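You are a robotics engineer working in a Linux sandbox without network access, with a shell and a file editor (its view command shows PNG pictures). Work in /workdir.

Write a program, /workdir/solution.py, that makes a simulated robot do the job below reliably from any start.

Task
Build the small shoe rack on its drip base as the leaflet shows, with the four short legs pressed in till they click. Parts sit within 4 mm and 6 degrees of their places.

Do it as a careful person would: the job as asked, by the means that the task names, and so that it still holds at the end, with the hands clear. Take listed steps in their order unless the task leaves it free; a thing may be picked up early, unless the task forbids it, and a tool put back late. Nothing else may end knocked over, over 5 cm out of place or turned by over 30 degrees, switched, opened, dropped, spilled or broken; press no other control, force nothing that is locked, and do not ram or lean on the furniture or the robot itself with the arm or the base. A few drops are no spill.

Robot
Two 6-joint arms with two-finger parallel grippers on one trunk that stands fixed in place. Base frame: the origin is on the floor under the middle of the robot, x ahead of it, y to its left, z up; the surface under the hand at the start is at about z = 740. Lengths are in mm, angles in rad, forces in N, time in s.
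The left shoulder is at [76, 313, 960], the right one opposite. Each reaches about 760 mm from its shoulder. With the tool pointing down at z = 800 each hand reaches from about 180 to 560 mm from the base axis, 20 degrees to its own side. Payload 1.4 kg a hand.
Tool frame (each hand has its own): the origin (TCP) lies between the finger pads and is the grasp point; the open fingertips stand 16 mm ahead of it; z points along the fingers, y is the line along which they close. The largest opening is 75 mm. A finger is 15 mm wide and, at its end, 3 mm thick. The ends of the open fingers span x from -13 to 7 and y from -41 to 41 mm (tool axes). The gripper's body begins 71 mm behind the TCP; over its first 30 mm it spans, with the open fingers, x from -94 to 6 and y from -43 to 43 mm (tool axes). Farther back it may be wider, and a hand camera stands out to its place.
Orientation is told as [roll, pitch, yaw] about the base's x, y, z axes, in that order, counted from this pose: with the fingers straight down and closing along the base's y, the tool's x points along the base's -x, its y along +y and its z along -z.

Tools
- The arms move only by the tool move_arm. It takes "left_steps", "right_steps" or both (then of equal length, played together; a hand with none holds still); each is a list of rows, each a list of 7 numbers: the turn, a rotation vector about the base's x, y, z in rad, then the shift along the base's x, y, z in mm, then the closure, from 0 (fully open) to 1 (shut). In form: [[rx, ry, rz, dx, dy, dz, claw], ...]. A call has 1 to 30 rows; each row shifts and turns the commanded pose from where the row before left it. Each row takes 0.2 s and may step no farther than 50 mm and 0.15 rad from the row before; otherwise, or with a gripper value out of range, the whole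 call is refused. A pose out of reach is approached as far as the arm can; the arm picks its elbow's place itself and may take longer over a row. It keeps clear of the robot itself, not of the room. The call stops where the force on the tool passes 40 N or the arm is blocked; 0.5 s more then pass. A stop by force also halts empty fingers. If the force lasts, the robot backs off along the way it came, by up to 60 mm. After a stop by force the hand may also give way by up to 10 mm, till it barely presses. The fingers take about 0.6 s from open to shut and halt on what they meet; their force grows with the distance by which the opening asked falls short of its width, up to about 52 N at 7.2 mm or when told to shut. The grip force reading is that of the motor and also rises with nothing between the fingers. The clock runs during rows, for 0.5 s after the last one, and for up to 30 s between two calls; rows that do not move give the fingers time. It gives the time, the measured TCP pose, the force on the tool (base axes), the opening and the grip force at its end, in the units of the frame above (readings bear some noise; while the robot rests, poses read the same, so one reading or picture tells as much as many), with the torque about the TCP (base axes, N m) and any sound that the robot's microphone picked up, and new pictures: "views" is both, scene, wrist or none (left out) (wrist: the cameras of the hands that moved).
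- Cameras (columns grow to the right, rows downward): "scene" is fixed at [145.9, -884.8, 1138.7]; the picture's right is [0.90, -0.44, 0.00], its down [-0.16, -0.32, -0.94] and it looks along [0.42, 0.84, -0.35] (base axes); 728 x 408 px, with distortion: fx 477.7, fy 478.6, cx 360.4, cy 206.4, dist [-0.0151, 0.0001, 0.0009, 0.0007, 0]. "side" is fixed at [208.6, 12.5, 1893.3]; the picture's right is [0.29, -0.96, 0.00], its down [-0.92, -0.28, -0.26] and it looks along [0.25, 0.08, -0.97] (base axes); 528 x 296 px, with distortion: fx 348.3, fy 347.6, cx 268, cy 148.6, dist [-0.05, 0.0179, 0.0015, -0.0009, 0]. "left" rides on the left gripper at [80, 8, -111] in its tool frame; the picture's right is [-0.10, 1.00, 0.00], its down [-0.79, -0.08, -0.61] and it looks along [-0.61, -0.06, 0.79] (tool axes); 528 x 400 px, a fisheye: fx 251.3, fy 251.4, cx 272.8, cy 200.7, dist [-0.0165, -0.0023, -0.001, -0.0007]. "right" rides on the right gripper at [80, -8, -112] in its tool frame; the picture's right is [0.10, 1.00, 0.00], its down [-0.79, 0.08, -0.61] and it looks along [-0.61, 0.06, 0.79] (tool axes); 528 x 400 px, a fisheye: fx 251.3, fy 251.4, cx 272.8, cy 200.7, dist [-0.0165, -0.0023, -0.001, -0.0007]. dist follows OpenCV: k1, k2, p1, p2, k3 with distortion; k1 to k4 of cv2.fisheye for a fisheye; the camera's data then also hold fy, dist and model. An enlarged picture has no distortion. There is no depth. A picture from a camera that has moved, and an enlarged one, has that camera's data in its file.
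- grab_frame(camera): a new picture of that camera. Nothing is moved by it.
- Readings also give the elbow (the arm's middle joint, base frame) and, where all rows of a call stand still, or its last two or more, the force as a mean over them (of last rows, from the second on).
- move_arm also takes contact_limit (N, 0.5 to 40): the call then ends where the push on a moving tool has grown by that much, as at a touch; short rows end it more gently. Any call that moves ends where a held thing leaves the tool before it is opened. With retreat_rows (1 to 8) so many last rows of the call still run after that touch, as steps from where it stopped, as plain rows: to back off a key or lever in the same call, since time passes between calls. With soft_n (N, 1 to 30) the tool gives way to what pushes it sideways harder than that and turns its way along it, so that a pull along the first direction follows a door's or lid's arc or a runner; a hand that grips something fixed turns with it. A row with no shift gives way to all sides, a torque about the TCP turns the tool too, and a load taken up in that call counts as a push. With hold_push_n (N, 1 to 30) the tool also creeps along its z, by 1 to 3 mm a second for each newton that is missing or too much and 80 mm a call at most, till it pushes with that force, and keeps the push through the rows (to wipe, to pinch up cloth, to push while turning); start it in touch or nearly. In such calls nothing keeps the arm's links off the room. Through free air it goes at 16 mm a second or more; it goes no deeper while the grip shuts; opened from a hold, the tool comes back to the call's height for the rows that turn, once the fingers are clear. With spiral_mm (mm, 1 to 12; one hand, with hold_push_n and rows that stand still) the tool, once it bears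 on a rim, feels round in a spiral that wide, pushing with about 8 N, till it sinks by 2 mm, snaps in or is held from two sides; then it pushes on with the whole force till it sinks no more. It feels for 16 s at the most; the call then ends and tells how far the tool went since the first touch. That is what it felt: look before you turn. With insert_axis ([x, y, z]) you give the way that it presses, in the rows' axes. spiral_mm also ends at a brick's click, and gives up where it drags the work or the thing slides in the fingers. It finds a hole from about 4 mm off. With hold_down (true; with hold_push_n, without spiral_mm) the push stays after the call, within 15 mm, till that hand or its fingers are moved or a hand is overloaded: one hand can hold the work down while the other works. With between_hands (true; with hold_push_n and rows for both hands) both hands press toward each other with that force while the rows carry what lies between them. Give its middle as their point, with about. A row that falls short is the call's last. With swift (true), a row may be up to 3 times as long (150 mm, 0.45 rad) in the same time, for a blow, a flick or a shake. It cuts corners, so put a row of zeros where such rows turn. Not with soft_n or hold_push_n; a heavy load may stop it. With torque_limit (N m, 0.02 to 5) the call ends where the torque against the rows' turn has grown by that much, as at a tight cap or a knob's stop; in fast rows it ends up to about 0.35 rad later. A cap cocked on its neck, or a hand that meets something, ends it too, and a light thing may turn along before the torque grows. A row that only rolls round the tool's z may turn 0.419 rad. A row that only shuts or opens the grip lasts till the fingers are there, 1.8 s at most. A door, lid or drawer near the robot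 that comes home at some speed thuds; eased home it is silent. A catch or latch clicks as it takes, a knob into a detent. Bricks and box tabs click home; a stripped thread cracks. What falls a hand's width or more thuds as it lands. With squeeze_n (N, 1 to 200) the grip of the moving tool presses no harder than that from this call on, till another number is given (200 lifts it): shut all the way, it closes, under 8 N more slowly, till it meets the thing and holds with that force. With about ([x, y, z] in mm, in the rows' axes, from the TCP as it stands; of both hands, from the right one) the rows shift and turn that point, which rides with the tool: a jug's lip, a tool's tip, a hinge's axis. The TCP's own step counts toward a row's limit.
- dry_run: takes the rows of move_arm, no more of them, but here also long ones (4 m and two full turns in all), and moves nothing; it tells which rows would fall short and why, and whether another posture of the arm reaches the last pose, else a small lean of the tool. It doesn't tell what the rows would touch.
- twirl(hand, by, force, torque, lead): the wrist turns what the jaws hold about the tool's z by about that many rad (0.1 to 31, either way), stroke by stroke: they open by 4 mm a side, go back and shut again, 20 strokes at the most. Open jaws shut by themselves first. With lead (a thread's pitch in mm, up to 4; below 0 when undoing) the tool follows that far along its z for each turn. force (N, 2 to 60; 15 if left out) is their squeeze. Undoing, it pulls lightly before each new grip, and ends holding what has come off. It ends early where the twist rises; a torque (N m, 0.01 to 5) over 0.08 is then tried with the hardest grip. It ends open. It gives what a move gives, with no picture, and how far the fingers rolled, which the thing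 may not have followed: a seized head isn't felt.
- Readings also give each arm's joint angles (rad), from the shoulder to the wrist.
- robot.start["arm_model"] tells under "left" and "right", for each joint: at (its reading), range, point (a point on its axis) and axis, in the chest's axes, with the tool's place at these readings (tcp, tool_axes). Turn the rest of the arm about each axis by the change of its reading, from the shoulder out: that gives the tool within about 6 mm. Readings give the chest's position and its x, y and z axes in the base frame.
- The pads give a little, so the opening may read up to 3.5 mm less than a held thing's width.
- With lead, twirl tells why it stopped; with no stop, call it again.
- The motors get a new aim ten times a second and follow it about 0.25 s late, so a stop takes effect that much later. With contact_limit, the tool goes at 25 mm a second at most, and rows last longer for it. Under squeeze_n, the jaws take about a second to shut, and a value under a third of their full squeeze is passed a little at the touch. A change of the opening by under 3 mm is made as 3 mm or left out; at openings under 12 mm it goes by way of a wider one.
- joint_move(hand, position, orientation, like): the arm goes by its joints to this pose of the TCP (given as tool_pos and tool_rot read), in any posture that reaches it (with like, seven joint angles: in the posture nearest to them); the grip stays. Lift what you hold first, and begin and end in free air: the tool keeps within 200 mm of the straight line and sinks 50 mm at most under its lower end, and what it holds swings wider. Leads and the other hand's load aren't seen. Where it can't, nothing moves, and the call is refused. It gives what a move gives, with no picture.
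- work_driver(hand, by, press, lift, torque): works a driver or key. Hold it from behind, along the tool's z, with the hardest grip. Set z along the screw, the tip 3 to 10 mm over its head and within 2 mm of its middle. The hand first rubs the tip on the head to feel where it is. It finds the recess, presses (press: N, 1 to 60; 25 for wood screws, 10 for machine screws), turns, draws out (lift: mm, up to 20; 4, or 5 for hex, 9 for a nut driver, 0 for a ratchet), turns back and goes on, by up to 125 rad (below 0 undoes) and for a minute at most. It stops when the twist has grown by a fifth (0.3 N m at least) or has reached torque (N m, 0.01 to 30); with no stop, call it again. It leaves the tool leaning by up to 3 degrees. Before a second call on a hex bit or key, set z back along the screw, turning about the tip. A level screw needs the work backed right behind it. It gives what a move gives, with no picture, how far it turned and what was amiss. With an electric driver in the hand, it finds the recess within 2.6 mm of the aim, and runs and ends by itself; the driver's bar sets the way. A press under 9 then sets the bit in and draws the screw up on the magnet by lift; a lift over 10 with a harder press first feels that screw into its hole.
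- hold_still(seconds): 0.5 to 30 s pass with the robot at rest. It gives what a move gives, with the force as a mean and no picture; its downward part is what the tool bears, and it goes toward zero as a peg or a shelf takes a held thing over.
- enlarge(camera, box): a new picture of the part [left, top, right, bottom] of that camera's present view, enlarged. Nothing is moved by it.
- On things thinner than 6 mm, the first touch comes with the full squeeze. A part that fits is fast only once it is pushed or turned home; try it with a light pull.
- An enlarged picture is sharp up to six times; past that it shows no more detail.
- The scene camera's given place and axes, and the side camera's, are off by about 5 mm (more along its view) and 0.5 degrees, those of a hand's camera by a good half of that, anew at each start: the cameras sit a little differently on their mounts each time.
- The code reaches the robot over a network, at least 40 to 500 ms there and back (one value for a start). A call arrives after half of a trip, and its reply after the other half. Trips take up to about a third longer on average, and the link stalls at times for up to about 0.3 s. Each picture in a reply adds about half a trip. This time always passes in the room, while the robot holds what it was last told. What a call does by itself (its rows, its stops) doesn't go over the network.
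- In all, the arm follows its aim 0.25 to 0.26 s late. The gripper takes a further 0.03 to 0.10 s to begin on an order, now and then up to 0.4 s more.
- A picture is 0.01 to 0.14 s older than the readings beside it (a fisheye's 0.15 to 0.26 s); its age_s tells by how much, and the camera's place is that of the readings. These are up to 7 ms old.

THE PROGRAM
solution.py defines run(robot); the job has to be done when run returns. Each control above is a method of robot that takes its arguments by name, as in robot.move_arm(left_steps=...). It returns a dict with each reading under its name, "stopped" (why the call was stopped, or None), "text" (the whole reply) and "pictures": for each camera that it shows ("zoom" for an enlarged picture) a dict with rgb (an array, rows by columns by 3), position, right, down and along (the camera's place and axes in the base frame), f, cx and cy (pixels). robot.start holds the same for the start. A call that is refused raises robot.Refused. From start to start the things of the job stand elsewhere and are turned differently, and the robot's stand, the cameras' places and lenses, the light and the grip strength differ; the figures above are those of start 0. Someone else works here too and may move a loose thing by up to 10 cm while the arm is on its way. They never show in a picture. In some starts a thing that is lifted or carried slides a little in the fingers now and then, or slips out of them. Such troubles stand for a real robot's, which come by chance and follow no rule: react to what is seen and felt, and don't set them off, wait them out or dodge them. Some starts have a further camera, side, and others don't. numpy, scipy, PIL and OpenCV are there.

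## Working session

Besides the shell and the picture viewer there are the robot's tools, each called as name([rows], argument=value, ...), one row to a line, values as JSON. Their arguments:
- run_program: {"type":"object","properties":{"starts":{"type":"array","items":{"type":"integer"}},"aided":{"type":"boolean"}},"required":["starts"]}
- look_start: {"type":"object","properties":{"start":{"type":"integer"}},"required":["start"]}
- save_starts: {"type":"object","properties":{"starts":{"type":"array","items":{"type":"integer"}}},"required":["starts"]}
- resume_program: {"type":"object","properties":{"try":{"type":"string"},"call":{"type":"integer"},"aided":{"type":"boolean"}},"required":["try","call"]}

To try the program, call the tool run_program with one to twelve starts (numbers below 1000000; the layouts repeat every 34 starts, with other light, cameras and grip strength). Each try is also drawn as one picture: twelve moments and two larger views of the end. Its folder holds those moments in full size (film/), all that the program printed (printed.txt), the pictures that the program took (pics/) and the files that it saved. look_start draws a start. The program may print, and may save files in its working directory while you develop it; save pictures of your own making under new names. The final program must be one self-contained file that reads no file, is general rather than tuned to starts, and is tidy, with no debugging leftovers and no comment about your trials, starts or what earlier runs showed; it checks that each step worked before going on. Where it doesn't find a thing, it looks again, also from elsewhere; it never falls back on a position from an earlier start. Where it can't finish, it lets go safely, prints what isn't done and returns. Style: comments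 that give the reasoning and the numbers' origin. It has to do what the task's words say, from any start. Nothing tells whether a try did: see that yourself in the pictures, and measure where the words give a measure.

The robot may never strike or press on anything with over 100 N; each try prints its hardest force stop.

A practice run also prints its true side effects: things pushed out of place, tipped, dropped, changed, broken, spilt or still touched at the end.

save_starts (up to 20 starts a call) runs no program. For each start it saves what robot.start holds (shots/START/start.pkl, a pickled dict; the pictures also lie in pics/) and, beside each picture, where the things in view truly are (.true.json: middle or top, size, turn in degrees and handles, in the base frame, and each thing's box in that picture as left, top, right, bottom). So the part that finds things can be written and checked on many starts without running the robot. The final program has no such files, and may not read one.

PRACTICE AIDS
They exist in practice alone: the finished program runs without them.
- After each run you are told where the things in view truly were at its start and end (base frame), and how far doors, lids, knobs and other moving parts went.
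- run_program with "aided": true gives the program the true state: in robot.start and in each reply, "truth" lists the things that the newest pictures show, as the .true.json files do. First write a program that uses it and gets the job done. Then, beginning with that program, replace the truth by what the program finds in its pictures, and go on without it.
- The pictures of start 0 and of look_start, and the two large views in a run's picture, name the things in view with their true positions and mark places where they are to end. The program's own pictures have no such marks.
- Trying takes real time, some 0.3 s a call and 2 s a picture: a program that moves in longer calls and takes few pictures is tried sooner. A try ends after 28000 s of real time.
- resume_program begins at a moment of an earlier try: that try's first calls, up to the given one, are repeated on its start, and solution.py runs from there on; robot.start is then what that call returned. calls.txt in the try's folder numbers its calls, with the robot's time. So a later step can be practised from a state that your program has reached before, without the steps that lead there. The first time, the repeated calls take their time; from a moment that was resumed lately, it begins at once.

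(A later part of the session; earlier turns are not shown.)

```bash
cd /workdir; cat src/d_arm.py src/e_plan.py
```

```text
# ------------------------------------------------------------------------------------------------
# Moving: the readings are off by some mm and degrees, and the joints are soft and have friction.
# ------------------------------------------------------------------------------------------------
class Trouble(Exception):
    """A step didn't go as it was meant to."""


class Calibration:
    """Learns from each look where the tool truly is for given joint readings (a Gaussian process).

    The error is the sum of offsets in the joints, in the room's axes and in the tool's axes, of a
    part that changes smoothly with the posture, and of a small one that holds only near here and now.
    """
    JOINTS = np.array([0.7, 0.7, 0.7, 2, 2, 2]) * DEG
    ROOM, TOOL = spread(4, 4, 4, 2, 2, 2), spread(2, 2, 2, 1, 1, 1)
    SMOOTH, LOCAL = spread(1.5, 1.5, 1.5, 0.4, 0.4, 0.4), spread(0.8, 0.8, 0.8, 0.2, 0.2, 0.2)
    KEEP = 60  # looks

    def __init__(self, side):
        self.side, self.looks = side, []
        self.solve()

    def features(self, frames):
        R = frames[-1][..., :3, :3]
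        tool = np.block([[R, 0 * R], [0 * R, R]])
        room = np.broadcast_to(np.diag(self.ROOM), tool.shape)
        return np.concatenate([jacobian(frames) * self.JOINTS, room, tool * self.TOOL], -1)

    def likeness(self, q, age):
        """Covariance of the smooth and the local part between these postures and the looks'."""
        apart, ages = cdist(q, self.q, "sqeuclidean"), np.arange(len(self.q))[::-1]
        return (np.exp(-apart / 1.0)[..., None] * self.SMOOTH**2
                + np.exp(-apart / 0.1 - abs(np.reshape(age, (-1, 1)) - ages) / 4)[..., None] * self.LOCAL**2)

    def covariance(self, q, age):
        blocks = np.einsum("abi,ij->aibj", self.likeness(q, age), np.eye(6)).reshape(6 * len(q), 6 * len(self.q))
        return blocks + self.features(arm_frames(q, self.side)).reshape(-1, 18) @ self.F.T

    def solve(self):
        n = len(self.looks)
        self.q = np.array([look[0] for look in self.looks]).reshape(n, 6)
        self.F = self.features(arm_frames(self.q, self.side)).reshape(-1, 18)
        K = self.covariance(self.q, np.arange(n)[::-1])
        for k, look in enumerate(self.looks):
            K[6 * k:6 * k + 6, 6 * k:6 * k + 6] += look[2]
        self.inverse = np.linalg.inv(K)
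        self.weights = self.inverse @ np.ravel([look[1] for look in self.looks])

    def add(self, q, true, covariance):
        """A look: the tool's true pose, and its covariance as a twist in the tool's axes. The first looks
        start from far off and have few things to go by, so they count for less."""
        axes, more = np.kron(np.eye(2), true[:3, :3]), 1 + 15 / (1 + len(self.looks)) ** 2
        noise = axes @ covariance @ axes.T + np.diag((more * spread(0.2, 0.2, 0.2, 0.06, 0.06, 0.06)) ** 2)
        self.looks = self.looks[1 - self.KEEP:] + [(q, way(forward(q, self.side), true), noise)]
        self.solve()

    def sway(self):
        """How the looks' errors would change if all things were shifted (x, y) or turned over the table."""
        A = np.zeros((len(self.q), 6, 3))
        A[:, 0, 0] = A[:, 1, 1] = A[:, 5, 2] = 1
        A[:, :3, 2] = np.cross(EZ, forward(self.q, self.side)[:, :3, 3])
        return A.reshape(-1, 3)

    def follow_room(self, change):
        errors = (self.sway() @ change).reshape(-1, 6)
        self.looks = [(q, error + more, noise) for (q, error, noise), more in zip(self.looks, errors)]
        self.solve()

    def error(self, q, frames):
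        near = (self.likeness(q.reshape(-1, 6), 0) * self.weights.reshape(-1, 6)).sum(1)
        return self.features(frames) @ (self.F.T @ self.weights) + near.reshape(q.shape)

    def true(self, q):
        frames = arm_frames(q, self.side)
        return moved(frames[-1], self.error(q, frames))

    def joints(self, T, rounds=4):
        """The readings at which the tool truly has these poses."""
        q = inverse(T, self.side)
        for _ in range(rounds):
            q = inverse(moved(T, -self.error(q, arm_frames(q, self.side))), self.side)
        return q

    def doubt(self, q):
        """Standard deviations of the tool's true pose, as a twist in its own axes."""
        frames = arm_frames(q, self.side)
        F, k = self.features(frames), self.covariance(q[None], 0)
        C = F @ F.T + np.diag(self.SMOOTH**2 + self.LOCAL**2) - k @ self.inverse @ k.T
        axes = np.kron(np.eye(2), frames[-1][:3, :3])
        return np.sqrt(np.diag(axes.T @ C @ axes))


class Arm:
    """One arm with its hand and camera. Poses given to it and taken from it are true ones."""
    # From hysteresis loops and from presses on the table: the part of a command that friction swallows,
    # the gears' slack that the readings don't show (both rad), and the joints' stiffness (N mm per rad).
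    FRICTION = np.array([4, 13, 8.5, 7, 7.5, 7]) / 1000
    SLACK = np.array([2.8, 0, 0, 0, 1.8, 1]) / 1000
    STIFFNESS = np.array([80, 80, 80, 40, 10, 10]) * 1000.0
    # Swings of the command, in units of FRICTION, that die away and leave each joint amid its play.
    SHAKE = np.outer([1.7, 1.7, -1.45, -1.45, 1.2, 1.2, -1, -1, 0.8, 0.8, -0.6, -0.6, 0], [1, 1, -1, 1, 1, 1])

    def __init__(self, robot, side):
        self.robot, self.side, self.calibration = robot, side, Calibration(side)
        self.hand = Body("hand")
        self.eye = Body("eye", None, self.hand, MOUNT[side], spread(1.6, 1.6, 3.5, 0.3, 0.3, 0.3))
        self.eye.wood = wood_tones(robot.start["pictures"][side])
        self.grip = Body("grip", None, self.hand)  # how the held part has shifted between the pads
        self.held, self.opening, self.clicked, self.lag = None, 75.0, False, np.zeros(6)
        self.view = View(robot.start["pictures"][side], self.eye)
        self.take_in(robot.start)
        locate([self.view], [self.hand], [self.eye])  # the fingers in the picture tell how the camera sits
        self.eye.put(self.hand, self.eye.rel, np.zeros(6))
        self.command, self.bias, self.play = forward(self.q, side), np.zeros(6), np.zeros(6)

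    def take_in(self, reply):
        self.reply, self.q = reply, inverse(read_pose(reply, self.side), self.side) - self.lag
        self.width, self.has_looked = reply[self.side + "_grip_width"], False
        self.hand.shape = HandShape(self.width)
        self.reckon()

    def reckon(self):
        self.hand.put(None, self.calibration.true(self.q), 1.5 * self.calibration.doubt(self.q))

    @property
    def pose(self):
        return self.hand.rel

    def balls(self, q, opening=None, loaded=True):
        """The hand, what it holds and the arm's links as balls, for a stack of joint angles."""
        tool = hand_balls(self.width if opening is None else opening)
        if loaded and self.held is not None and self.held.kind != "base":
            part = self.held.shape.balls
            tool = np.r_[tool, np.c_[apply(self.grip.rel @ self.held.rel, part[:, :3]), part[:, 3]]]
        frames, true = arm_frames(q, self.side), self.calibration.true(q)
        return np.concatenate([placed(true, tool), placed(true @ np.linalg.solve(frames[-1], frames[3]), WRIST_BALLS),
                               placed(frames[2], FOREARM_BALLS), placed(frames[1], UPPER_ARM_BALLS)], 1)

    def send(self, angles):
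        """Plays these commanded joint angles, one a row; rows that would be too long are split."""
        rows = []
        for T in forward(np.array(angles), self.side):
            step = way(self.command, T)
            n = int(max(norm(step[:3]) / 49, norm(step[3:]) / 0.145)) + 1
            rows += [[*(step[3:] / n).tolist(), *(step[:3] / n).tolist(), 1 - self.opening / 75.5]] * n
            self.command = T
        while rows:
            rows, now = rows[30:], rows[:30]
            self.take_in(self.robot.move_arm(**{self.side + "_steps": now}))
            self.clicked |= "snap" in self.reply["text"]
            if self.reply["stopped"]:
                self.command, self.bias, self.play = forward(self.q, self.side), np.zeros(6), np.zeros(6)
                raise Trouble(f"the {self.side} arm was stopped: {self.reply['stopped']}")

    def lead(self, q, force):
        """The command's lead over q that makes the tool push with this force."""
        return jacobian(arm_frames(q, self.side))[:3].T @ np.array(force, float) / self.STIFFNESS

    def follow(self, path, force=(0, 0, 0), learn=0.6, rest=1):
        """Goes through these joint angles. Each joint's command leads by its friction, in the way that
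        it moves; what is still missing at the end goes into the bias, by the share `learn`."""
        angles, before = [], self.q
        for q in path:
            self.play = np.clip(self.play + (q - before) / 0.0015, -1, 1)
            angles.append(q + self.bias + self.play * (self.FRICTION + self.SLACK) + self.lead(q, force))
            before = q
        self.lag = self.play * self.SLACK
        self.send(angles + angles[-1:] * rest)
        if learn and norm(way(forward(path[-1], self.side), forward(self.q, self.side))[:3]) > 25:
            self.relax()
            raise Trouble(f"the {self.side} arm fell short")
        self.bias += learn * abs(self.play) * np.clip(path[-1] - self.q, -0.03, 0.03)

    def line(self, T, step=8.0, **how):
        """Moves the tool straight to T, by `step` mm a row."""
        v = way(self.pose, T)
        n = int(max(norm(v[:3]), 200 * norm(v[3:])) / step) + 1
        shares = np.arange(1, n + 1)[:, None] / n
        self.follow(self.calibration.joints(moved(np.tile(self.pose, (n, 1, 1)), shares * v)), **how)

    def shake(self, T, force=(0, 0, 0), learn=1.0, size=1.0):
        q = self.calibration.joints(T)
        self.play, self.lag = np.zeros(6), np.zeros(6)
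        self.send(q + self.bias + self.lead(q, force) + size * self.SHAKE * (self.FRICTION + self.SLACK))
        self.bias += learn * np.clip(q - self.q, -0.03, 0.03)

    def miss(self, T, points):
        """How far (level, upright) these points of the tool's axes are from where T would have them."""
        off = apply(T, points) - apply(self.pose, points)
        return norm(off[:, :2]).max(), abs(off[:, 2]).max()

    def settle(self, T, points=((0, 0, 0),), within=0.8, tries=3):
        """Comes to rest at T in free air."""
        for _ in range(tries):
            level, upright = self.miss(T, points)
            if level < within and upright < 3 * within:
                break
            self.shake(T)

    def set_opening(self, opening):
        if opening != self.opening:
            self.opening = opening
            self.send([inverse(self.command, self.side)] * 4)

    def relax(self):
        """Takes away the push by commanding the place where the arm is."""
        self.play = np.zeros(6)
        start = inverse(self.command, self.side)
        self.send(np.linspace(start, self.q + self.bias, 4)[1:])


def placed(poses, balls):
    """Balls given in a thing's axes, in the robot's axes for each of a stack of its poses."""
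    middles = balls[:, :3] @ poses[:, :3, :3].transpose(0, 2, 1) + poses[:, None, :3, 3]
    return np.concatenate([middles, np.broadcast_to(balls[:, 3:], middles.shape[:2] + (1,))], 2)

# ------------------------------------------------------------------------------------------------
# Planning: which hand takes which part by which grip, and by which way it gets there.
# ------------------------------------------------------------------------------------------------
FAR = 30.0      # mm: gaps wider than this aren't told apart
MARGIN = 7.0    # mm between each open finger and the part


def clearance(balls, bodies, others=()):
    """For each set of balls in a stack, the least gap to the table, the bodies and other balls."""
    points, radii = balls[..., :3], balls[..., 3]
    gaps = np.minimum(points[..., 2] - TABLE - radii, FAR)
    low, high = (points - radii[..., None]).min(1), (points + radii[..., None]).max(1)
    for body in bodies:
        T, shape = body.pose, body.shape
        middle, half = apply(T, (shape.low + shape.high) / 2), abs(T[:3, :3]) @ (shape.high - shape.low) / 2
        rows = np.flatnonzero(((low < middle + half + FAR) & (high > middle - half - FAR)).all(1))
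        local = apply(inv(T), points[rows])
        i, j = np.nonzero(norm(np.maximum(np.maximum(shape.low - local, local - shape.high), 0)) - radii[rows] < FAR)
        for k in range(0, len(i), 20000):
            a, b = i[k:k + 20000], j[k:k + 20000]
            gaps[rows[a], b] = np.minimum(gaps[rows[a], b], shape.distance(local[a, b]) - radii[rows[a], b])
    if len(others):
        reach = others[:, 3:] + FAR
        for k in np.flatnonzero(((low < (others[:, :3] + reach).max(0)) & (high > (others[:, :3] - reach).min(0))).all(1)):
            gaps[k] = np.minimum(gaps[k], (cdist(points[k], others[:, :3]) - others[:, 3]).min(1) - radii[k])
    return gaps.min(1)


def stand_gap(q):
    """The hand's gap to the room that the robot keeps it out of: its stand and the arm's foot.

    The sizes are those at which dry_run reports the robot's body; they hold to about 8 mm.
    """
    hand = np.array([[87, 0, -120, 10], [-3, -12, 8, 9], [-3, 12, 8, 9], [-44, 0, -166, 25]]
                    + [[x, y, -76, 21] for x in (-78, -10) for y in (-30, 30)], float)
    x, y, z, radius = np.moveaxis(placed(forward(q, "left"), hand), 2, 0)
    foot = arm_foot("left")
    blocks = np.array([[x - 175, z - 861], [np.hypot(x - foot[0], y - foot[1]) - 65, z - 1040]])
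    gaps = np.hypot(*np.maximum(blocks, 0).swapaxes(0, 1)) + np.minimum(blocks.max(1), 0)
    return (gaps.min(0) - radius).min(1)


def posture_cost(q):
    """Grows as joints near their ends and the hand nears the stand: no room is left there to correct."""
    room = np.minimum(q - JOINT_LOW, JOINT_HIGH - q)
    good, cost = room.min(-1) > 0, np.full(q.shape[:-1], np.inf)
    q, room = q[good], room[good]
    cost[good] = (((0.12 / (room + 0.05)) ** 2 + 400 * np.maximum(0.04 - room, 0)).sum(1)
                  + 0.3 * q[:, 4] ** 2 + 0.05 * q[:, 5] ** 2 + gap_cost(stand_gap(q) / 2.5))
    return cost


def gap_cost(gap):
    """A gap of 3 mm is about what the hand may be off by after a look."""
    return np.where(gap > 0, (4 / np.maximum(gap - 1, 2)) ** 2 + 8 * np.maximum(3 - gap, 0), np.inf)


def make_grips(kind):
    """The tool's poses in a part's axes, and how little each is liked.

    The fingers close across the part and lean along it. A lean of 20 to 40 degrees lays the longest
    line of the part on the pads, and lets the camera see the part's end.
    """
    grips = []
    for lean in range(-60, 81, 10):
        liking = ((lean - 30) / 45) ** 2
        if kind in ("leg", "post"):
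            length, depths = (LEG, (9, 18)) if kind == "leg" else (POST, (20, 36))
            grips += [(pose(aim(0, lean * DEG), [0, 0, length - s]), liking + 0.5 * (s < 12)) for s in depths]
        elif kind == "rod" and -20 <= lean <= 60:
            grips += [(pose(aim(90 * DEG, lean * DEG), [0, y, 0]) @ shift(0, 0, -3), liking + (y / 40) ** 2)
                      for y in (-45, -20, 0)]
        elif kind == "bar" and -30 <= lean <= 60:
            grips += [(pose(aim(k * 90 * DEG, lean * DEG), [0, k * y, 27]), liking + (y / 40) ** 2)
                      for y in (-40, -20, 0, 20) for k in (-1, 1)]
        elif kind == "handle" and -20 <= lean <= 60:
            grips += [(pose(rot_y(side * DEG) @ aim(90 * DEG, lean * DEG), [0, y, HOOP_TOP]),
                       liking + (y / 45) ** 2 + (side / 60) ** 2) for y in (-35, 0, 35) for side in range(-60, 61, 15)]
        elif kind == "base" and 0 <= lean <= 60:  # a boss, by the fingertips, which stay above the rim
            grips += [(pose(aim(yaw * DEG, lean * DEG), [SOCKET_X, y, 26]) @ shift(0, 0, -9), liking)
                      for y in (-SOCKET_Y, SOCKET_Y) for yaw in range(0, 360, 20)]
    return np.array([g for g, _ in grips]), np.array([liking for _, liking in grips])


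def make_twins(kind):
    """The changes of a part's axes that leave it looking the same."""
    spins = np.arange(24) * 15 * DEG
    if kind in ("leg", "post"):
        flip = pose(rot_x(np.pi), [0, 0, LEG if kind == "leg" else POST])
        return np.array([end @ pose(rot_z(a)) for end in (np.eye(4), flip) for a in spins])
    if kind == "rod":
        return np.array([pose(rot_z(end) @ rot_y(a)) for end in (0, np.pi) for a in spins])
    return np.array([pose(rot_z(end)) for end in ((0,) if kind == "bar" else (0, np.pi))])


GRIPS = {kind: make_grips(kind) for kind in WIDTH}
TWINS = {kind: make_twins(kind) for kind in WIDTH}
LIFT = {"base": 0, "bar": 36, "leg": 34, "post": 34, "rod": 26, "handle": 34}  # out of a socket, and 12 mm more


def reach_table(arm, kind, place, grips, bodies=None):
    """For each grip, the cost of holding a part at `place` and of lifting it from there, and the twin of
    `place` that gives it. Without bodies, only the joints count."""
    tools = (place @ TWINS[kind])[:, None] @ grips
    cost = np.full(tools.shape[:2], np.inf)
    q = inverse(tools, arm.side)
    near = (tools[..., 2, 2] < 0.3) & (np.minimum(q - JOINT_LOW, JOINT_HIGH - q)[..., [0, 1, 3, 4, 5]].min(-1) > -0.25)
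    if near.any():
        cost[near] = sum(posture_cost(arm.calibration.joints(raised(tools[near], z), 2)) for z in (0, LIFT[kind])) / 2
    good = np.isfinite(cost)
    if bodies is not None and good.any():
        balls = arm.balls(arm.calibration.joints(tools[good], 3), WIDTH[kind] + 2 * MARGIN, loaded=False)
        cost[good] += gap_cost(np.minimum(clearance(balls, bodies), clearance(balls + [0, 0, 20, 0], bodies)))
    return cost.min(0), place @ TWINS[kind][cost.argmin(0)]


def crowding(kind):
    """For each grip, a cost for taking up the half of the part that the other hand needs in a handover."""
    balls = placed(GRIPS[kind][0], hand_balls(WIDTH[kind]))
    along = balls[..., 1] if kind in ("handle", "rod", "bar") else SHAPES[kind].high[2] / 2 - balls[..., 2]
    return np.maximum((along + balls[..., 3]).max(1) + 6, 0) / 10


def meeting_poses(side):
    """Tool poses in the free room before the chest, where both hands reach with ease."""
    return np.array([pose(aim(-SIDE[side] * yaw * DEG, tilt * DEG) @ rot_z(roll * DEG), [x, y, z])
                     for x, y, z in ((330, 0, 960), (420, 0, 960), (330, 0, 1060), (420, 0, 1060))
                     for yaw in range(0, 91, 15) for tilt in range(15, 106, 15) for roll in range(-105, 106, 15)])


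def plan_handover(giver, taker, kind, grip, wanted, bodies):
    """The giver holds a part by `grip`; `wanted` is what each grip would cost the taker afterward.
    Returns the cost, the giver's pose, and the part's twin and the grip for the taker."""
    grips, opening = GRIPS[kind][0], WIDTH[kind] + 2 * MARGIN
    choice = [k for k in np.argsort(wanted + crowding(kind))[:24] if np.isfinite(wanted[k])]
    pairs = np.array(list(itertools.product(range(len(TWINS[kind])), choice)), int).reshape(-1, 2)
    relative = inv(grip) @ TWINS[kind][pairs[:, 0]] @ grips[pairs[:, 1]]
    balls = np.r_[hand_balls(WIDTH[kind]), hand_balls(opening)[:52]]
    cost = wanted[pairs[:, 1]]
    for width in (WIDTH[kind], opening):  # lifted by 2 m, the table doesn't count
        gap = clearance(placed(raised(relative, 2000), hand_balls(width)), [], balls + [0, 0, 2000, 0])
        cost = cost + gap_cost(gap - 3) / 2
    best = [k for k in np.argsort(cost)[:150] if np.isfinite(cost[k])]
    meetings = meeting_poses(giver.side)
    own = posture_cost(giver.calibration.joints(meetings, 2))
    meetings, own = meetings[own < 1.5], own[own < 1.5]
    total = own[:, None] + cost[best] + posture_cost(inverse(meetings[:, None] @ relative[best], taker.side))
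    results = []
    for i, j in zip(*np.unravel_index(np.argsort(total, None)[:60], total.shape)):
        tools = meetings[i] @ relative[best[j]] @ np.array([np.eye(4), shift(0, 0, -45)])
        mine, theirs = giver.calibration.joints(meetings[i:i + 1]), taker.calibration.joints(tools)
        fixed, moving = giver.balls(mine, opening, loaded=False), taker.balls(theirs, opening)
        room = min(clearance(fixed, bodies).min(), clearance(moving, bodies).min(),
                   clearance(moving[:, -2 - LINKS:], [], fixed[0]).min(), clearance(fixed[:, -2 - LINKS:], [], moving[0]).min())
        if room > 20:
            twin, k = pairs[best[j]]
            results.append((own[i] + cost[best[j]] + posture_cost(theirs).mean(), meetings[i], TWINS[kind][twin], grips[k]))
            if len(results) > 5:
                break
    return min(results, key=lambda r: r[0], default=(np.inf,))


def plan_route(arm, goal, bodies, other, opening=None):
    """Corners (joint angles) of a free way from where the arm is to `goal`: the shortest through some
    poses above and behind both ends, checked leg by leg. None if there is none."""
    start, rng = arm.q, np.random.default_rng(0)
    ends = arm.calibration.true(np.array([start, goal]))
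    poses = [moved(T, np.r_[up * EZ - back * unit((T[:3, 3] - arm_foot(arm.side)) * [1, 1, 0]), 0, 0, 0])
             for T in ends for up, back in ((25, 0), (60, 0), (110, 0), (25, 40), (70, 70), (150, 50), (200, 120))]
    poses += [T @ shift(0, 0, -back) for T in ends for back in (40, 100)]
    nodes = arm.calibration.joints(np.array(poses))
    share = rng.random((40, 1))
    between = start + share * (goal - start) + rng.normal([0, -0.3, -0.1, 0, 0, 0], [0.2, 0.25, 0.3, 0.4, 0.2, 0.3], (40, 6))
    nodes = np.r_[[start, goal], np.clip(np.r_[nodes, between], JOINT_LOW + 0.03, JOINT_HIGH - 0.03)]
    fixed = other.balls(other.q[None])[0]

    def gaps(q):
        balls = arm.balls(q, opening)
        load = balls[:, len(hand_balls(0)):-LINKS]  # the robot's body doesn't reach past x = 150
        return np.minimum(np.minimum(clearance(balls, bodies, fixed), stand_gap(q) - 6),
                          (load[..., 0] - load[..., 3]).min(1, initial=np.inf) - 150)

    levers = np.array([500, 500, 400, 250, 200, 130])  # mm that the hand moves for one rad of each joint
    tight = gaps(nodes[:2])
    for wanted in (20, 11, 4):
        lengths, checked = cdist(nodes * levers, nodes * levers) + 40, set()
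        for _ in range(150):
            before = dijkstra(lengths, indices=0, return_predecessors=True)[1]
            if before[1] < 0:
                break
            route = [1]
            while route[0]:
                route.insert(0, before[route[0]])
            for a, b in zip(route, route[1:]):
                if (a, b) not in checked:
                    q = np.linspace(nodes[a], nodes[b], 2 + int(lengths[a, b] / 14))
                    needed = np.minimum((tight - 1.5 + wanted / 130 * cdist(q * levers, nodes[:2] * levers)).min(1), wanted)
                    if (gaps(q) < needed).any():
                        lengths[a, b] = lengths[b, a] = 0
                        break
                    checked.add((a, b))
            else:
                return nodes[route]
    return None


def eased(arm, corners):
    """Rows along the corners that start and end each leg gently, so that no corner is cut."""
    path = []
    for a, b in zip(corners, corners[1:]):
        balls = arm.balls(np.linspace(a, b, 6))[..., :3]
        length, done = max(norm(np.diff(balls, axis=0)).max(1).sum(), 1e-3), 0.0
        while done < length:
            done += min(7 + 0.7 * done, 5 + 0.45 * (length - done), 45)
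            path.append(a + (b - a) * min(done / length, 1))
    return path
```

```bash
cd /workdir; cat src/g_job.py
```

```text
# ------------------------------------------------------------------------------------------------
# The job.
# ------------------------------------------------------------------------------------------------
BASE_SEAT, BAR_DEPTH = 8.0, 20.0
HANDOVER = 3.0  # its cost, beside those of postures and gaps
IN_PADS = spread(2, 0.3, 2, 0.4, 2, 0.4), spread(5, 0.3, 5, 0.4, 2, 0.4)  # a held part can shift and turn only along the pads
NUDGED = spread(2, 2, 0, 0, 0, 1)         # a thing on the table that is about to be picked from
DEPTH = {"leg": BOSS_TOP - BASE_SEAT, "post": BAR_DEPTH, "handle": BAR_DEPTH, "bar": BAR_DEPTH, "rod": 12.0}
TIPS = {"leg": [[0, 0, 0]], "post": [[0, 0, 0]], "rod": [[0, -SOCKET_X, 0], [0, SOCKET_X, 0]],
        "bar": [[0, -SOCKET_Y, 0], [0, SOCKET_Y, 0]], "handle": [[0, -SOCKET_Y, 0], [0, SOCKET_Y, 0]]}
PLAY = {"leg": spread(0.2, 0.2, 0.5, 0.7, 0.7, 0), "post": spread(0.6, 0.6, 0.5, 1.5, 1.5, 0),
        "bar": spread(1.5, 1.5, 0.7, 0.7, 1.5, 0.7), "rod": spread(1, 2, 0.7, 0.3, 0, 0.3),
        "handle": spread(1.5, 1.5, 0.7, 0.7, 2, 0.7)}
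# A rod has only 2 mm of play at each end. So it comes down with one end low and 5 mm short of its wall,
# slides up to that wall, and only then is its other end lowered.
SLANT = pose(rot_x(-3 * DEG))
WAY_IN = {kind: [shift(0, 0, depth + 8), shift(0, 0, depth - 9)] for kind, depth in DEPTH.items()}
WAY_IN["rod"] = [shift(0, -5, 28) @ SLANT, shift(0, -5, 12) @ SLANT, shift(0, 2.5, 12) @ SLANT, shift(0, 2, 4)]


class Missing(Trouble):
    def __init__(self, body):
        super().__init__(f"the {body.kind} isn't where it was")
        self.body = body


class Slot:
    """A place in the rack. It follows the parts that carry it, as they were last seen."""

    def __init__(self, kind, base, x, y, under=()):
        self.kind, self.base, self.x, self.y, self.under, self.part = kind, base, x, y, under, None

    @property
    def carriers(self):
        return [slot.part for slot in self.under]

    def pose(self):
        base, under = self.base.pose, [slot.part.pose if slot.part else slot.pose() for slot in self.under]
        if self.kind == "leg":
            return base @ shift(self.x, self.y, BASE_SEAT)
        if self.kind in ("post", "handle"):
            y = self.y * np.sign(under[0][:3, 1] @ base[:3, 1])
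            return pose(rot_z(yaw_of(under[0])), apply(under[0], [0, y, BAR_HEIGHT - BAR_DEPTH]))
        if self.kind == "bar":  # its pockets face the middle
            tops = [T[:3, 3] + T[:3, 2] * (LEG if slot.kind == "leg" else POST) for T, slot in zip(under, self.under)]
            ends, along = np.array(tops) - BAR_DEPTH * EZ, -np.sign(self.x) * base[:3, 1]
        else:
            ends = np.array([apply(T, [0, self.y * np.sign(T[:3, 1] @ base[:3, 1]), POCKET_FLOOR + ROD_R]) for T in under])
            along = base[:3, 0]
        along = (ends[1] - ends[0]) * np.sign((ends[1] - ends[0]) @ along)
        return pose(rot_z(np.arctan2(-along[0], along[1])), ends.mean(0))


def rack_slots(base):
    """All places, as the leaflet's steps 2 to 8."""
    ends, sides = (-SOCKET_X, SOCKET_X), (-SOCKET_Y, SOCKET_Y)
    pegs = [Slot("leg", base, x, y) for x in ends for y in sides]
    steps = [pegs]
    for tier in range(2):
        bars = [Slot("bar", base, x, 0, [peg for peg in pegs if peg.x == x]) for x in ends]
        rods = [Slot("rod", base, 0, y, bars) for y in (-POCKET_PITCH, 0, POCKET_PITCH)]
        pegs = [Slot("post", base, bar.x, y, [bar]) for bar in bars for y in sides]
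        steps += [bars, rods, [Slot("handle", base, bar.x, 0, [bar]) for bar in bars] if tier else pegs]
    return steps


class Job(Table):
    steps = ()

    def stand_off(self, arm, T):
        """The nearest pose above or behind T that is well clear of all things, with a free line to T."""
        other, results = self.other(arm), []
        for direction in (EZ, -T[:3, 2], unit(EZ - T[:3, 2]), unit(-T[:3, 2] * [1, 1, 0] + 0.2 * EZ)):
            line = np.array([shift(*(d * direction)) @ T for d in range(0, 121, 8)])
            q = arm.calibration.joints(line)
            gaps = clearance(arm.balls(q, loaded=False), self.obstacles(), other.balls(other.q[None])[0])
            cost = posture_cost(q)
            for k in range(3, len(line)):
                results.append((cost[k] - min(gaps[1:k].min(), 6) - min(gaps[k], 15) / 2 + 0.1 * k, len(results), line[k]))
        return min(results)[2]

    # -- picking ---------------------------------------------------------------------------------
    def grasp(self, arm, part, twin, grip):
        kind, other, root = part.kind, self.other(arm), part.chain()[-1]
        arm.set_opening(WIDTH[kind] + 2 * MARGIN)
        T = part.pose @ twin @ grip
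        if other.held is part:
            self.go(arm, T @ shift(0, 0, -45))
            shares = self.look([arm], [other.hand])
        else:
            self.go(arm, self.stand_off(arm, T))
            root.sigma = np.maximum(root.sigma, NUDGED * (root is not self.base))
            shares = self.look([arm], list(dict.fromkeys([root, part])), lambda: [part.corners()] * (kind == "bar"))
        if shares.get(part, 0) < GONE - 0.05:
            raise Missing(part)
        T = part.pose @ twin @ grip
        arm.line(T, step=6)
        arm.settle(T, within=1.2)
        arm.set_opening(0)
        if abs(arm.width - WIDTH[kind] + 1.5) > 3.5:
            arm.set_opening(WIDTH[kind] + 2 * MARGIN)
            raise Trouble(f"the fingers missed the {kind}")
        slip = untwist(inv(arm.pose) @ part.pose @ twin @ grip) * [1, 0, 1, 0, 1, 0]
        arm.grip.put(arm.hand, twist(slip), IN_PADS[kind == 'rod'])
        part.put(arm.grip, inv(grip), np.zeros(6))
        arm.held, other.held = part, None

    def let_go(self, arm, parent, place, sigma):
        """Opens the fingers on a part that is supported at `place`, and takes the hand away."""
        part = arm.held
        arm.relax()
        arm.held = None
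        part.put(parent, place if parent is None else inv(parent.pose) @ place, sigma)
        arm.set_opening(WIDTH[part.kind] + 2 * MARGIN)
        arm.line(self.stand_off(arm, arm.pose), step=6)

    def pick(self, arm, part, twin, grip):
        self.park(self.other(arm))
        self.grasp(arm, part, twin, grip)
        arm.line(raised(arm.pose, LIFT[part.kind]), step=5)

    def hand_over(self, giver, meeting, twin, grip):
        part, taker = giver.held, self.other(giver)
        self.go(giver, meeting)
        self.grasp(taker, part, twin, grip)
        giver.set_opening(WIDTH[part.kind] + 2 * MARGIN)
        giver.line(giver.pose @ shift(0, 0, -45))
        self.park(giver)

    # -- placing ---------------------------------------------------------------------------------
    def watch(self, arm, points, past):
        """A camera can't tell distance well, so the other arm comes to look at the points from across
        this one's line of sight. Returns the arms that look."""
        watcher, eye = self.other(arm), arm.eye.pose
        blind, urgent = unit((points - eye[:3, 3]) * [1, 1, 0]), 1.5 - 0.5 * in_sight(apply(inv(eye), points), 0.9)

        def worth(eyes):
            rays = points - eyes[:, None]
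            across, steep = abs(np.cross(unit(rays * [1, 1, 0]), blind)[..., 2]), -unit(rays)[..., 2]
            return (urgent * (0.2 + across) * np.clip(steep / 0.35, 0, 1) * np.clip((0.95 - steep) / 0.25, 0.3, 1)
                    / np.maximum(norm(rays), 200) * np.clip(cdist(eyes, past).min(1, keepdims=True) / 80, 0.1, 1))

        for _ in range(3):
            total, T = self.lookout(watcher, points, worth, 0.7)
            past.append((T @ watcher.eye.rel)[:3, 3])
            if total > 0 and self.route(watcher, T, 0) is not None:
                self.go(watcher, T, opening=0)
                return [arm, watcher]
        return [arm]

    def insert(self, arm, slot, twin):
        """Brings the held part into its slot, such that it has the pose slot.pose() @ twin there."""
        part, kind, past = arm.held, slot.kind, [np.zeros(3)]
        tips, way_in = np.array(TIPS[kind], float), WAY_IN[kind]

        def tool(place):
            return slot.pose() @ place @ twin @ inv(arm.grip.rel @ part.rel)

        def offsets():
            return apply(inv(slot.pose()) @ part.pose @ inv(twin), tips) - tips

        def ends():
            return [apply(slot.pose(), tip + [[0, 0, DEPTH[kind] - 12], [0, 0, DEPTH[kind] + 22]]) for tip in tips]

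        self.go(arm, tool(raised(way_in[0], 6)))
        for _ in range(4):
            arm.shake(tool(raised(way_in[0], 6)))
            lookers = self.watch(arm, apply(slot.pose(), tips + [0, 0, DEPTH[kind] + 5]), past)
            for _ in range(3):  # a look that corrects much has started far off, and is checked by another
                before = offsets()
                self.check_hold(arm, self.look(lookers, slot.carriers, ends), slot)
                change = norm((offsets() - before)[:, :2]).max()
                self.note_look(kind, before, offsets())
                arm.line(tool(way_in[0]), step=4)
                arm.settle(tool(way_in[0]), apply(arm.grip.rel @ part.rel @ inv(twin), tips))
                if change < 3:
                    break
            arm.clicked = False
            for place in way_in[1:]:
                arm.line(tool(place), step=2, learn=0)
            if offsets()[:, 2].max() < DEPTH[kind] - 4:
                arm.line(tool(shift(0, 0, -2)), step=3, learn=0)
            for push in (3,) if kind == "rod" else (3, 5, 7):  # wriggling lets the chamfers lead the hand
                height = offsets()[:, 2].mean()
                arm.shake(tool(shift(0, 0, max(height - 3, 0))), (0, 0, -push), learn=0, size=0.7 if kind == "rod" else 1)
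                if offsets()[:, 2].mean() < 1 and height < 3.5:
                    break
            if kind == "leg" and offsets()[0, 2] < 10:
                self.press(arm)
            elif offsets()[:, 2].mean() > 2:
                self.look(lookers, slot.carriers, ends)
            self.note_look('in', offsets(), offsets())
            if arm.clicked if kind == "leg" else offsets()[:, 2].max() < 7:
                break
            arm.relax()
            arm.line(raised(arm.pose, way_in[0][2, 3] + 6 - offsets()[:, 2].mean()), step=4)
        else:
            raise Trouble(f"the {kind} doesn't go in")
        slot.part = part
        self.let_go(arm, self.base, slot.pose(), PLAY[kind])
        if kind != "leg":
            self.verify([slot], lookers, ends)

    def press(self, arm):
        """Pushes a leg home. It clicks at 7 to 15 N; from about 25 N on the arm counts as blocked."""
        for push in (10, 14, 18, 21, 24):
            if not arm.clicked:
                try:
                    arm.line(arm.pose, force=(0, 0, -push), learn=0, rest=3)
                except Trouble:
                    return

    def check_hold(self, arm, shares, slot):
        if shares.get(arm.held, 1) < GONE - 0.1:
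            raise Trouble(f"the {slot.kind} doesn't show in the fingers")
        for body in slot.carriers or [self.base]:
            if shares.get(body, 1) < GONE - 0.1:
                raise Missing(body)

    def verify(self, slots, arms, close=None):
        """Looks whether the parts sit in these slots. One that doesn't is taken as loose again."""
        for slot in slots:
            slot.part.sigma = PLAY[slot.kind] + spread(0, 0, 2, 0.7 * (len(TIPS[slot.kind]) > 1), 0, 0)
        shares = self.look(arms, [slot.part for slot in slots], close)
        for slot in slots:
            part, tips = slot.part, np.array(TIPS[slot.kind], float)
            off = apply(inv(slot.pose()) @ part.pose, tips) - tips
            part.sigma = PLAY[slot.kind]
            self.note_look('PLACED ' + slot.kind + f' {shares.get(part, -1):.2f}', off, off)
            if shares.get(part, 1) < GONE - 0.05 or off[:, 2].max() > 3.5:
                slot.part, part.home = None, part.rel
                raise Trouble(f"the {slot.kind} doesn't sit in its place")

    def note_look(self, *a):
        pass

    # -- choosing --------------------------------------------------------------------------------
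    def loose_parts(self, slot):
        """The parts that may go into a slot. One that is at it already is in the way of any other."""
        used = [s.part for step in self.steps for s in step]
        parts = [b for b in self.obstacles() if b.kind == slot.kind and b not in used]
        return [b for b in parts if b.parent is self.base] or parts

    def fetch(self, slot):
        """Picks up the part that is easiest to bring to the slot. Returns the arm that holds it."""
        kind, (grips, liking), bodies, parts = slot.kind, GRIPS[slot.kind], self.obstacles(), self.loose_parts(slot)
        clear = [b for b in bodies if not (b in parts and b.parent is self.base)]
        there = {arm: reach_table(arm, kind, slot.pose(), grips, clear)[0] + liking for arm in self.arms}
        here = {(arm, part): reach_table(arm, kind, part.pose, grips, bodies) for arm in self.arms for part in parts}
        plans = [(cost[k] + there[arm][k], arm, part, k) for (arm, part), (cost, _) in here.items()
                 for k in [np.argmin(cost + there[arm])]]
        if min(p[0] for p in plans) > 6 and kind != "bar":
            tried, crowd = set(), crowding(kind)
            for cost, arm, part, k in sorted(((c + liking[k], arm, part, k) for (arm, part), (cost, _) in here.items()
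                                              for k, c in enumerate(cost) if np.isfinite(c)), key=lambda p: p[0] + crowd[p[3]]):
                if (arm, k) not in tried and len(tried) < 8:
                    tried.add((arm, k))
                    plans.append((cost + plan_handover(arm, self.other(arm), kind, grips[k], there[self.other(arm)],
                                                       bodies)[0] + HANDOVER, arm, part, k))
        if min(p[0] for p in plans) > 9 and kind == "bar":
            if self.turn_bar(here, there, min(p[0] for p in plans)):
                return self.fetch(slot)
        cost, arm, part, k = min(plans, key=lambda p: p[0])
        self.note(kind, cost, arm.side, grips[k], None)
        if not np.isfinite(cost):
            raise Trouble(f"no hand can bring a {kind} to its place")
        self.pick(arm, part, inv(part.pose) @ here[arm, part][1][k], grips[k])
        return arm

    def fill(self, slot):
        kind, (grips, liking) = slot.kind, GRIPS[slot.kind]
        arm = next((arm for arm in self.arms if arm.held), None) or self.fetch(slot)
        other, grip, bodies = self.other(arm), inv(arm.held.rel), self.obstacles()
        cost, place = reach_table(arm, kind, slot.pose(), grip[None], bodies)
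        if cost[0] > HANDOVER + 1 and kind != "bar":
            plan = plan_handover(arm, other, kind, grip, reach_table(other, kind, slot.pose(), grips, bodies)[0] + liking, bodies)
            if plan[0] + HANDOVER < cost[0]:
                self.note(kind, plan[0], other.side, plan[3], plan[1:])
                self.hand_over(arm, *plan[1:])
                arm, (cost, place) = other, reach_table(other, kind, slot.pose(), plan[3][None], bodies)
        if not np.isfinite(cost[0]):
            raise Trouble(f"the {kind} can't be brought to its place as it is held")
        self.insert(arm, slot, inv(slot.pose()) @ place[0])

    def note(self, *a):
        pass

    def free_spots(self, part, keep_clear=()):
        """Places on the table, well clear of all else, where a bar may be stood."""
        front = min(b.corners()[:, 0].min() for b in self.roots()) + 4  # the table is known to reach this far
        spots = np.array([on_table(x, y, yaw * DEG) for x in np.arange(front, 620, 25) for y in range(-425, 426, 25)
                          for yaw in range(0, 360, 15)])
        balls = placed(spots, np.array([[0, y, 32, 11] for y in np.linspace(-70, 70, 6)]))
        good = balls[:, :, 0].min(1) >= front
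        spots, balls = spots[good], balls[good]
        balls[..., 2] += 0
        bodies = [b for b in self.obstacles(part) if b.parent is None] + list(keep_clear)
        flat = [Body("", block_shape(([*b.shape.low[:2], 0], [*b.shape.high[:2], 100])), None, b.pose) for b in bodies]
        return spots[clearance(balls, flat) > 18]

    def turn_bar(self, here, there, limit):
        """Stands a bar somewhere else, such that a hand can then bring it to its place."""
        grips, liking = GRIPS["bar"]
        results = []
        for part in {part for _, part in here}:
            spots, bodies = self.free_spots(part), self.obstacles(part)

            def rough(arm, costs):
                best = np.argsort(costs)[np.isfinite(np.sort(costs))][:24:2]
                if not len(best):
                    return np.full(len(spots), np.inf)
                return (posture_cost(inverse(spots[:, None] @ grips[best], arm.side)) + costs[best]).min(1)

            total = (np.min([rough(arm, here[arm, part][0] + liking) for arm in self.arms], 0)
                     + np.min([rough(arm, there[arm]) for arm in self.arms], 0))
            for k in np.argsort(total)[:60:6]:
                if np.isfinite(total[k]):
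                    at = {arm: reach_table(arm, "bar", spots[k], grips, bodies)[0] for arm in self.arms}
                    after = min((at[arm] + there[arm]).min() for arm in self.arms)
                    for arm in self.arms:
                        first = here[arm, part][0] + liking + at[arm]
                        if after < limit - 2:
                            results.append((first.min() + after, arm, part, first.argmin(), spots[k]))
        cost, arm, part, k, spot = min(results, key=lambda r: r[0], default=(np.inf,) * 5)
        if not np.isfinite(cost):
            return False
        self.note("turn bar", cost, arm.side, grips[k], spot)
        self.pick(arm, part, np.eye(4), grips[k])
        self.stand(arm, spot)
        return True

    def stand(self, arm, spot):
        part = arm.held

        def tool(height):
            return raised(spot, height) @ inv(arm.grip.rel @ part.rel)

        self.go(arm, tool(36))
        self.look([arm])
        arm.line(tool(6), step=5)
        arm.settle(tool(6), within=2)
        arm.line(tool(-3), step=2.5, learn=0)
        self.let_go(arm, None, on_table(*part.pose[:2, 3], yaw_of(part.pose)), NUDGED)
        self.look([arm], [part])

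    # -- the whole -------------------------------------------------------------------------------
    def recover(self, trouble):
        """Brings both arms into free air after a step went wrong, and seeks what has gone missing."""
        for arm in self.arms:
            arm.relax()
            if arm.held and arm.width < WIDTH[arm.held.kind] - 5:
                trouble, part, arm.held = Missing(arm.held), arm.held, None
                part.put(None, part.pose, NEW)
            if clearance(arm.balls(arm.q[None]), self.obstacles())[0] < 6:
                arm.line(raised(arm.pose, 30) if arm.held else self.stand_off(arm, arm.pose), step=5)
        if isinstance(trouble, Missing):
            root = trouble.body.chain()[-1]
            if root.kind in ("bar", "holder", "rest"):
                family, T = self.family(root), root.pose
                self.things = [b for b in self.things if b not in family]
                self.seek([family], T[:2, 3], 80)

    def build(self):
        self.steps = self.steps or rack_slots(self.base)
        for step in self.steps:
            for slot in sorted(step, key=lambda s: -s.pose()[0, 3]):
                for attempt in range(6):
                    try:
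                        if slot.part is None:
                            self.fill(slot)
                        break
                    except Trouble as trouble:
                        print("TROUBLE", trouble)
                        self.recover(trouble)
                else:
                    raise Trouble(f"a {slot.kind} isn't in its place")
        for arm in self.arms:
            self.park(arm)
```

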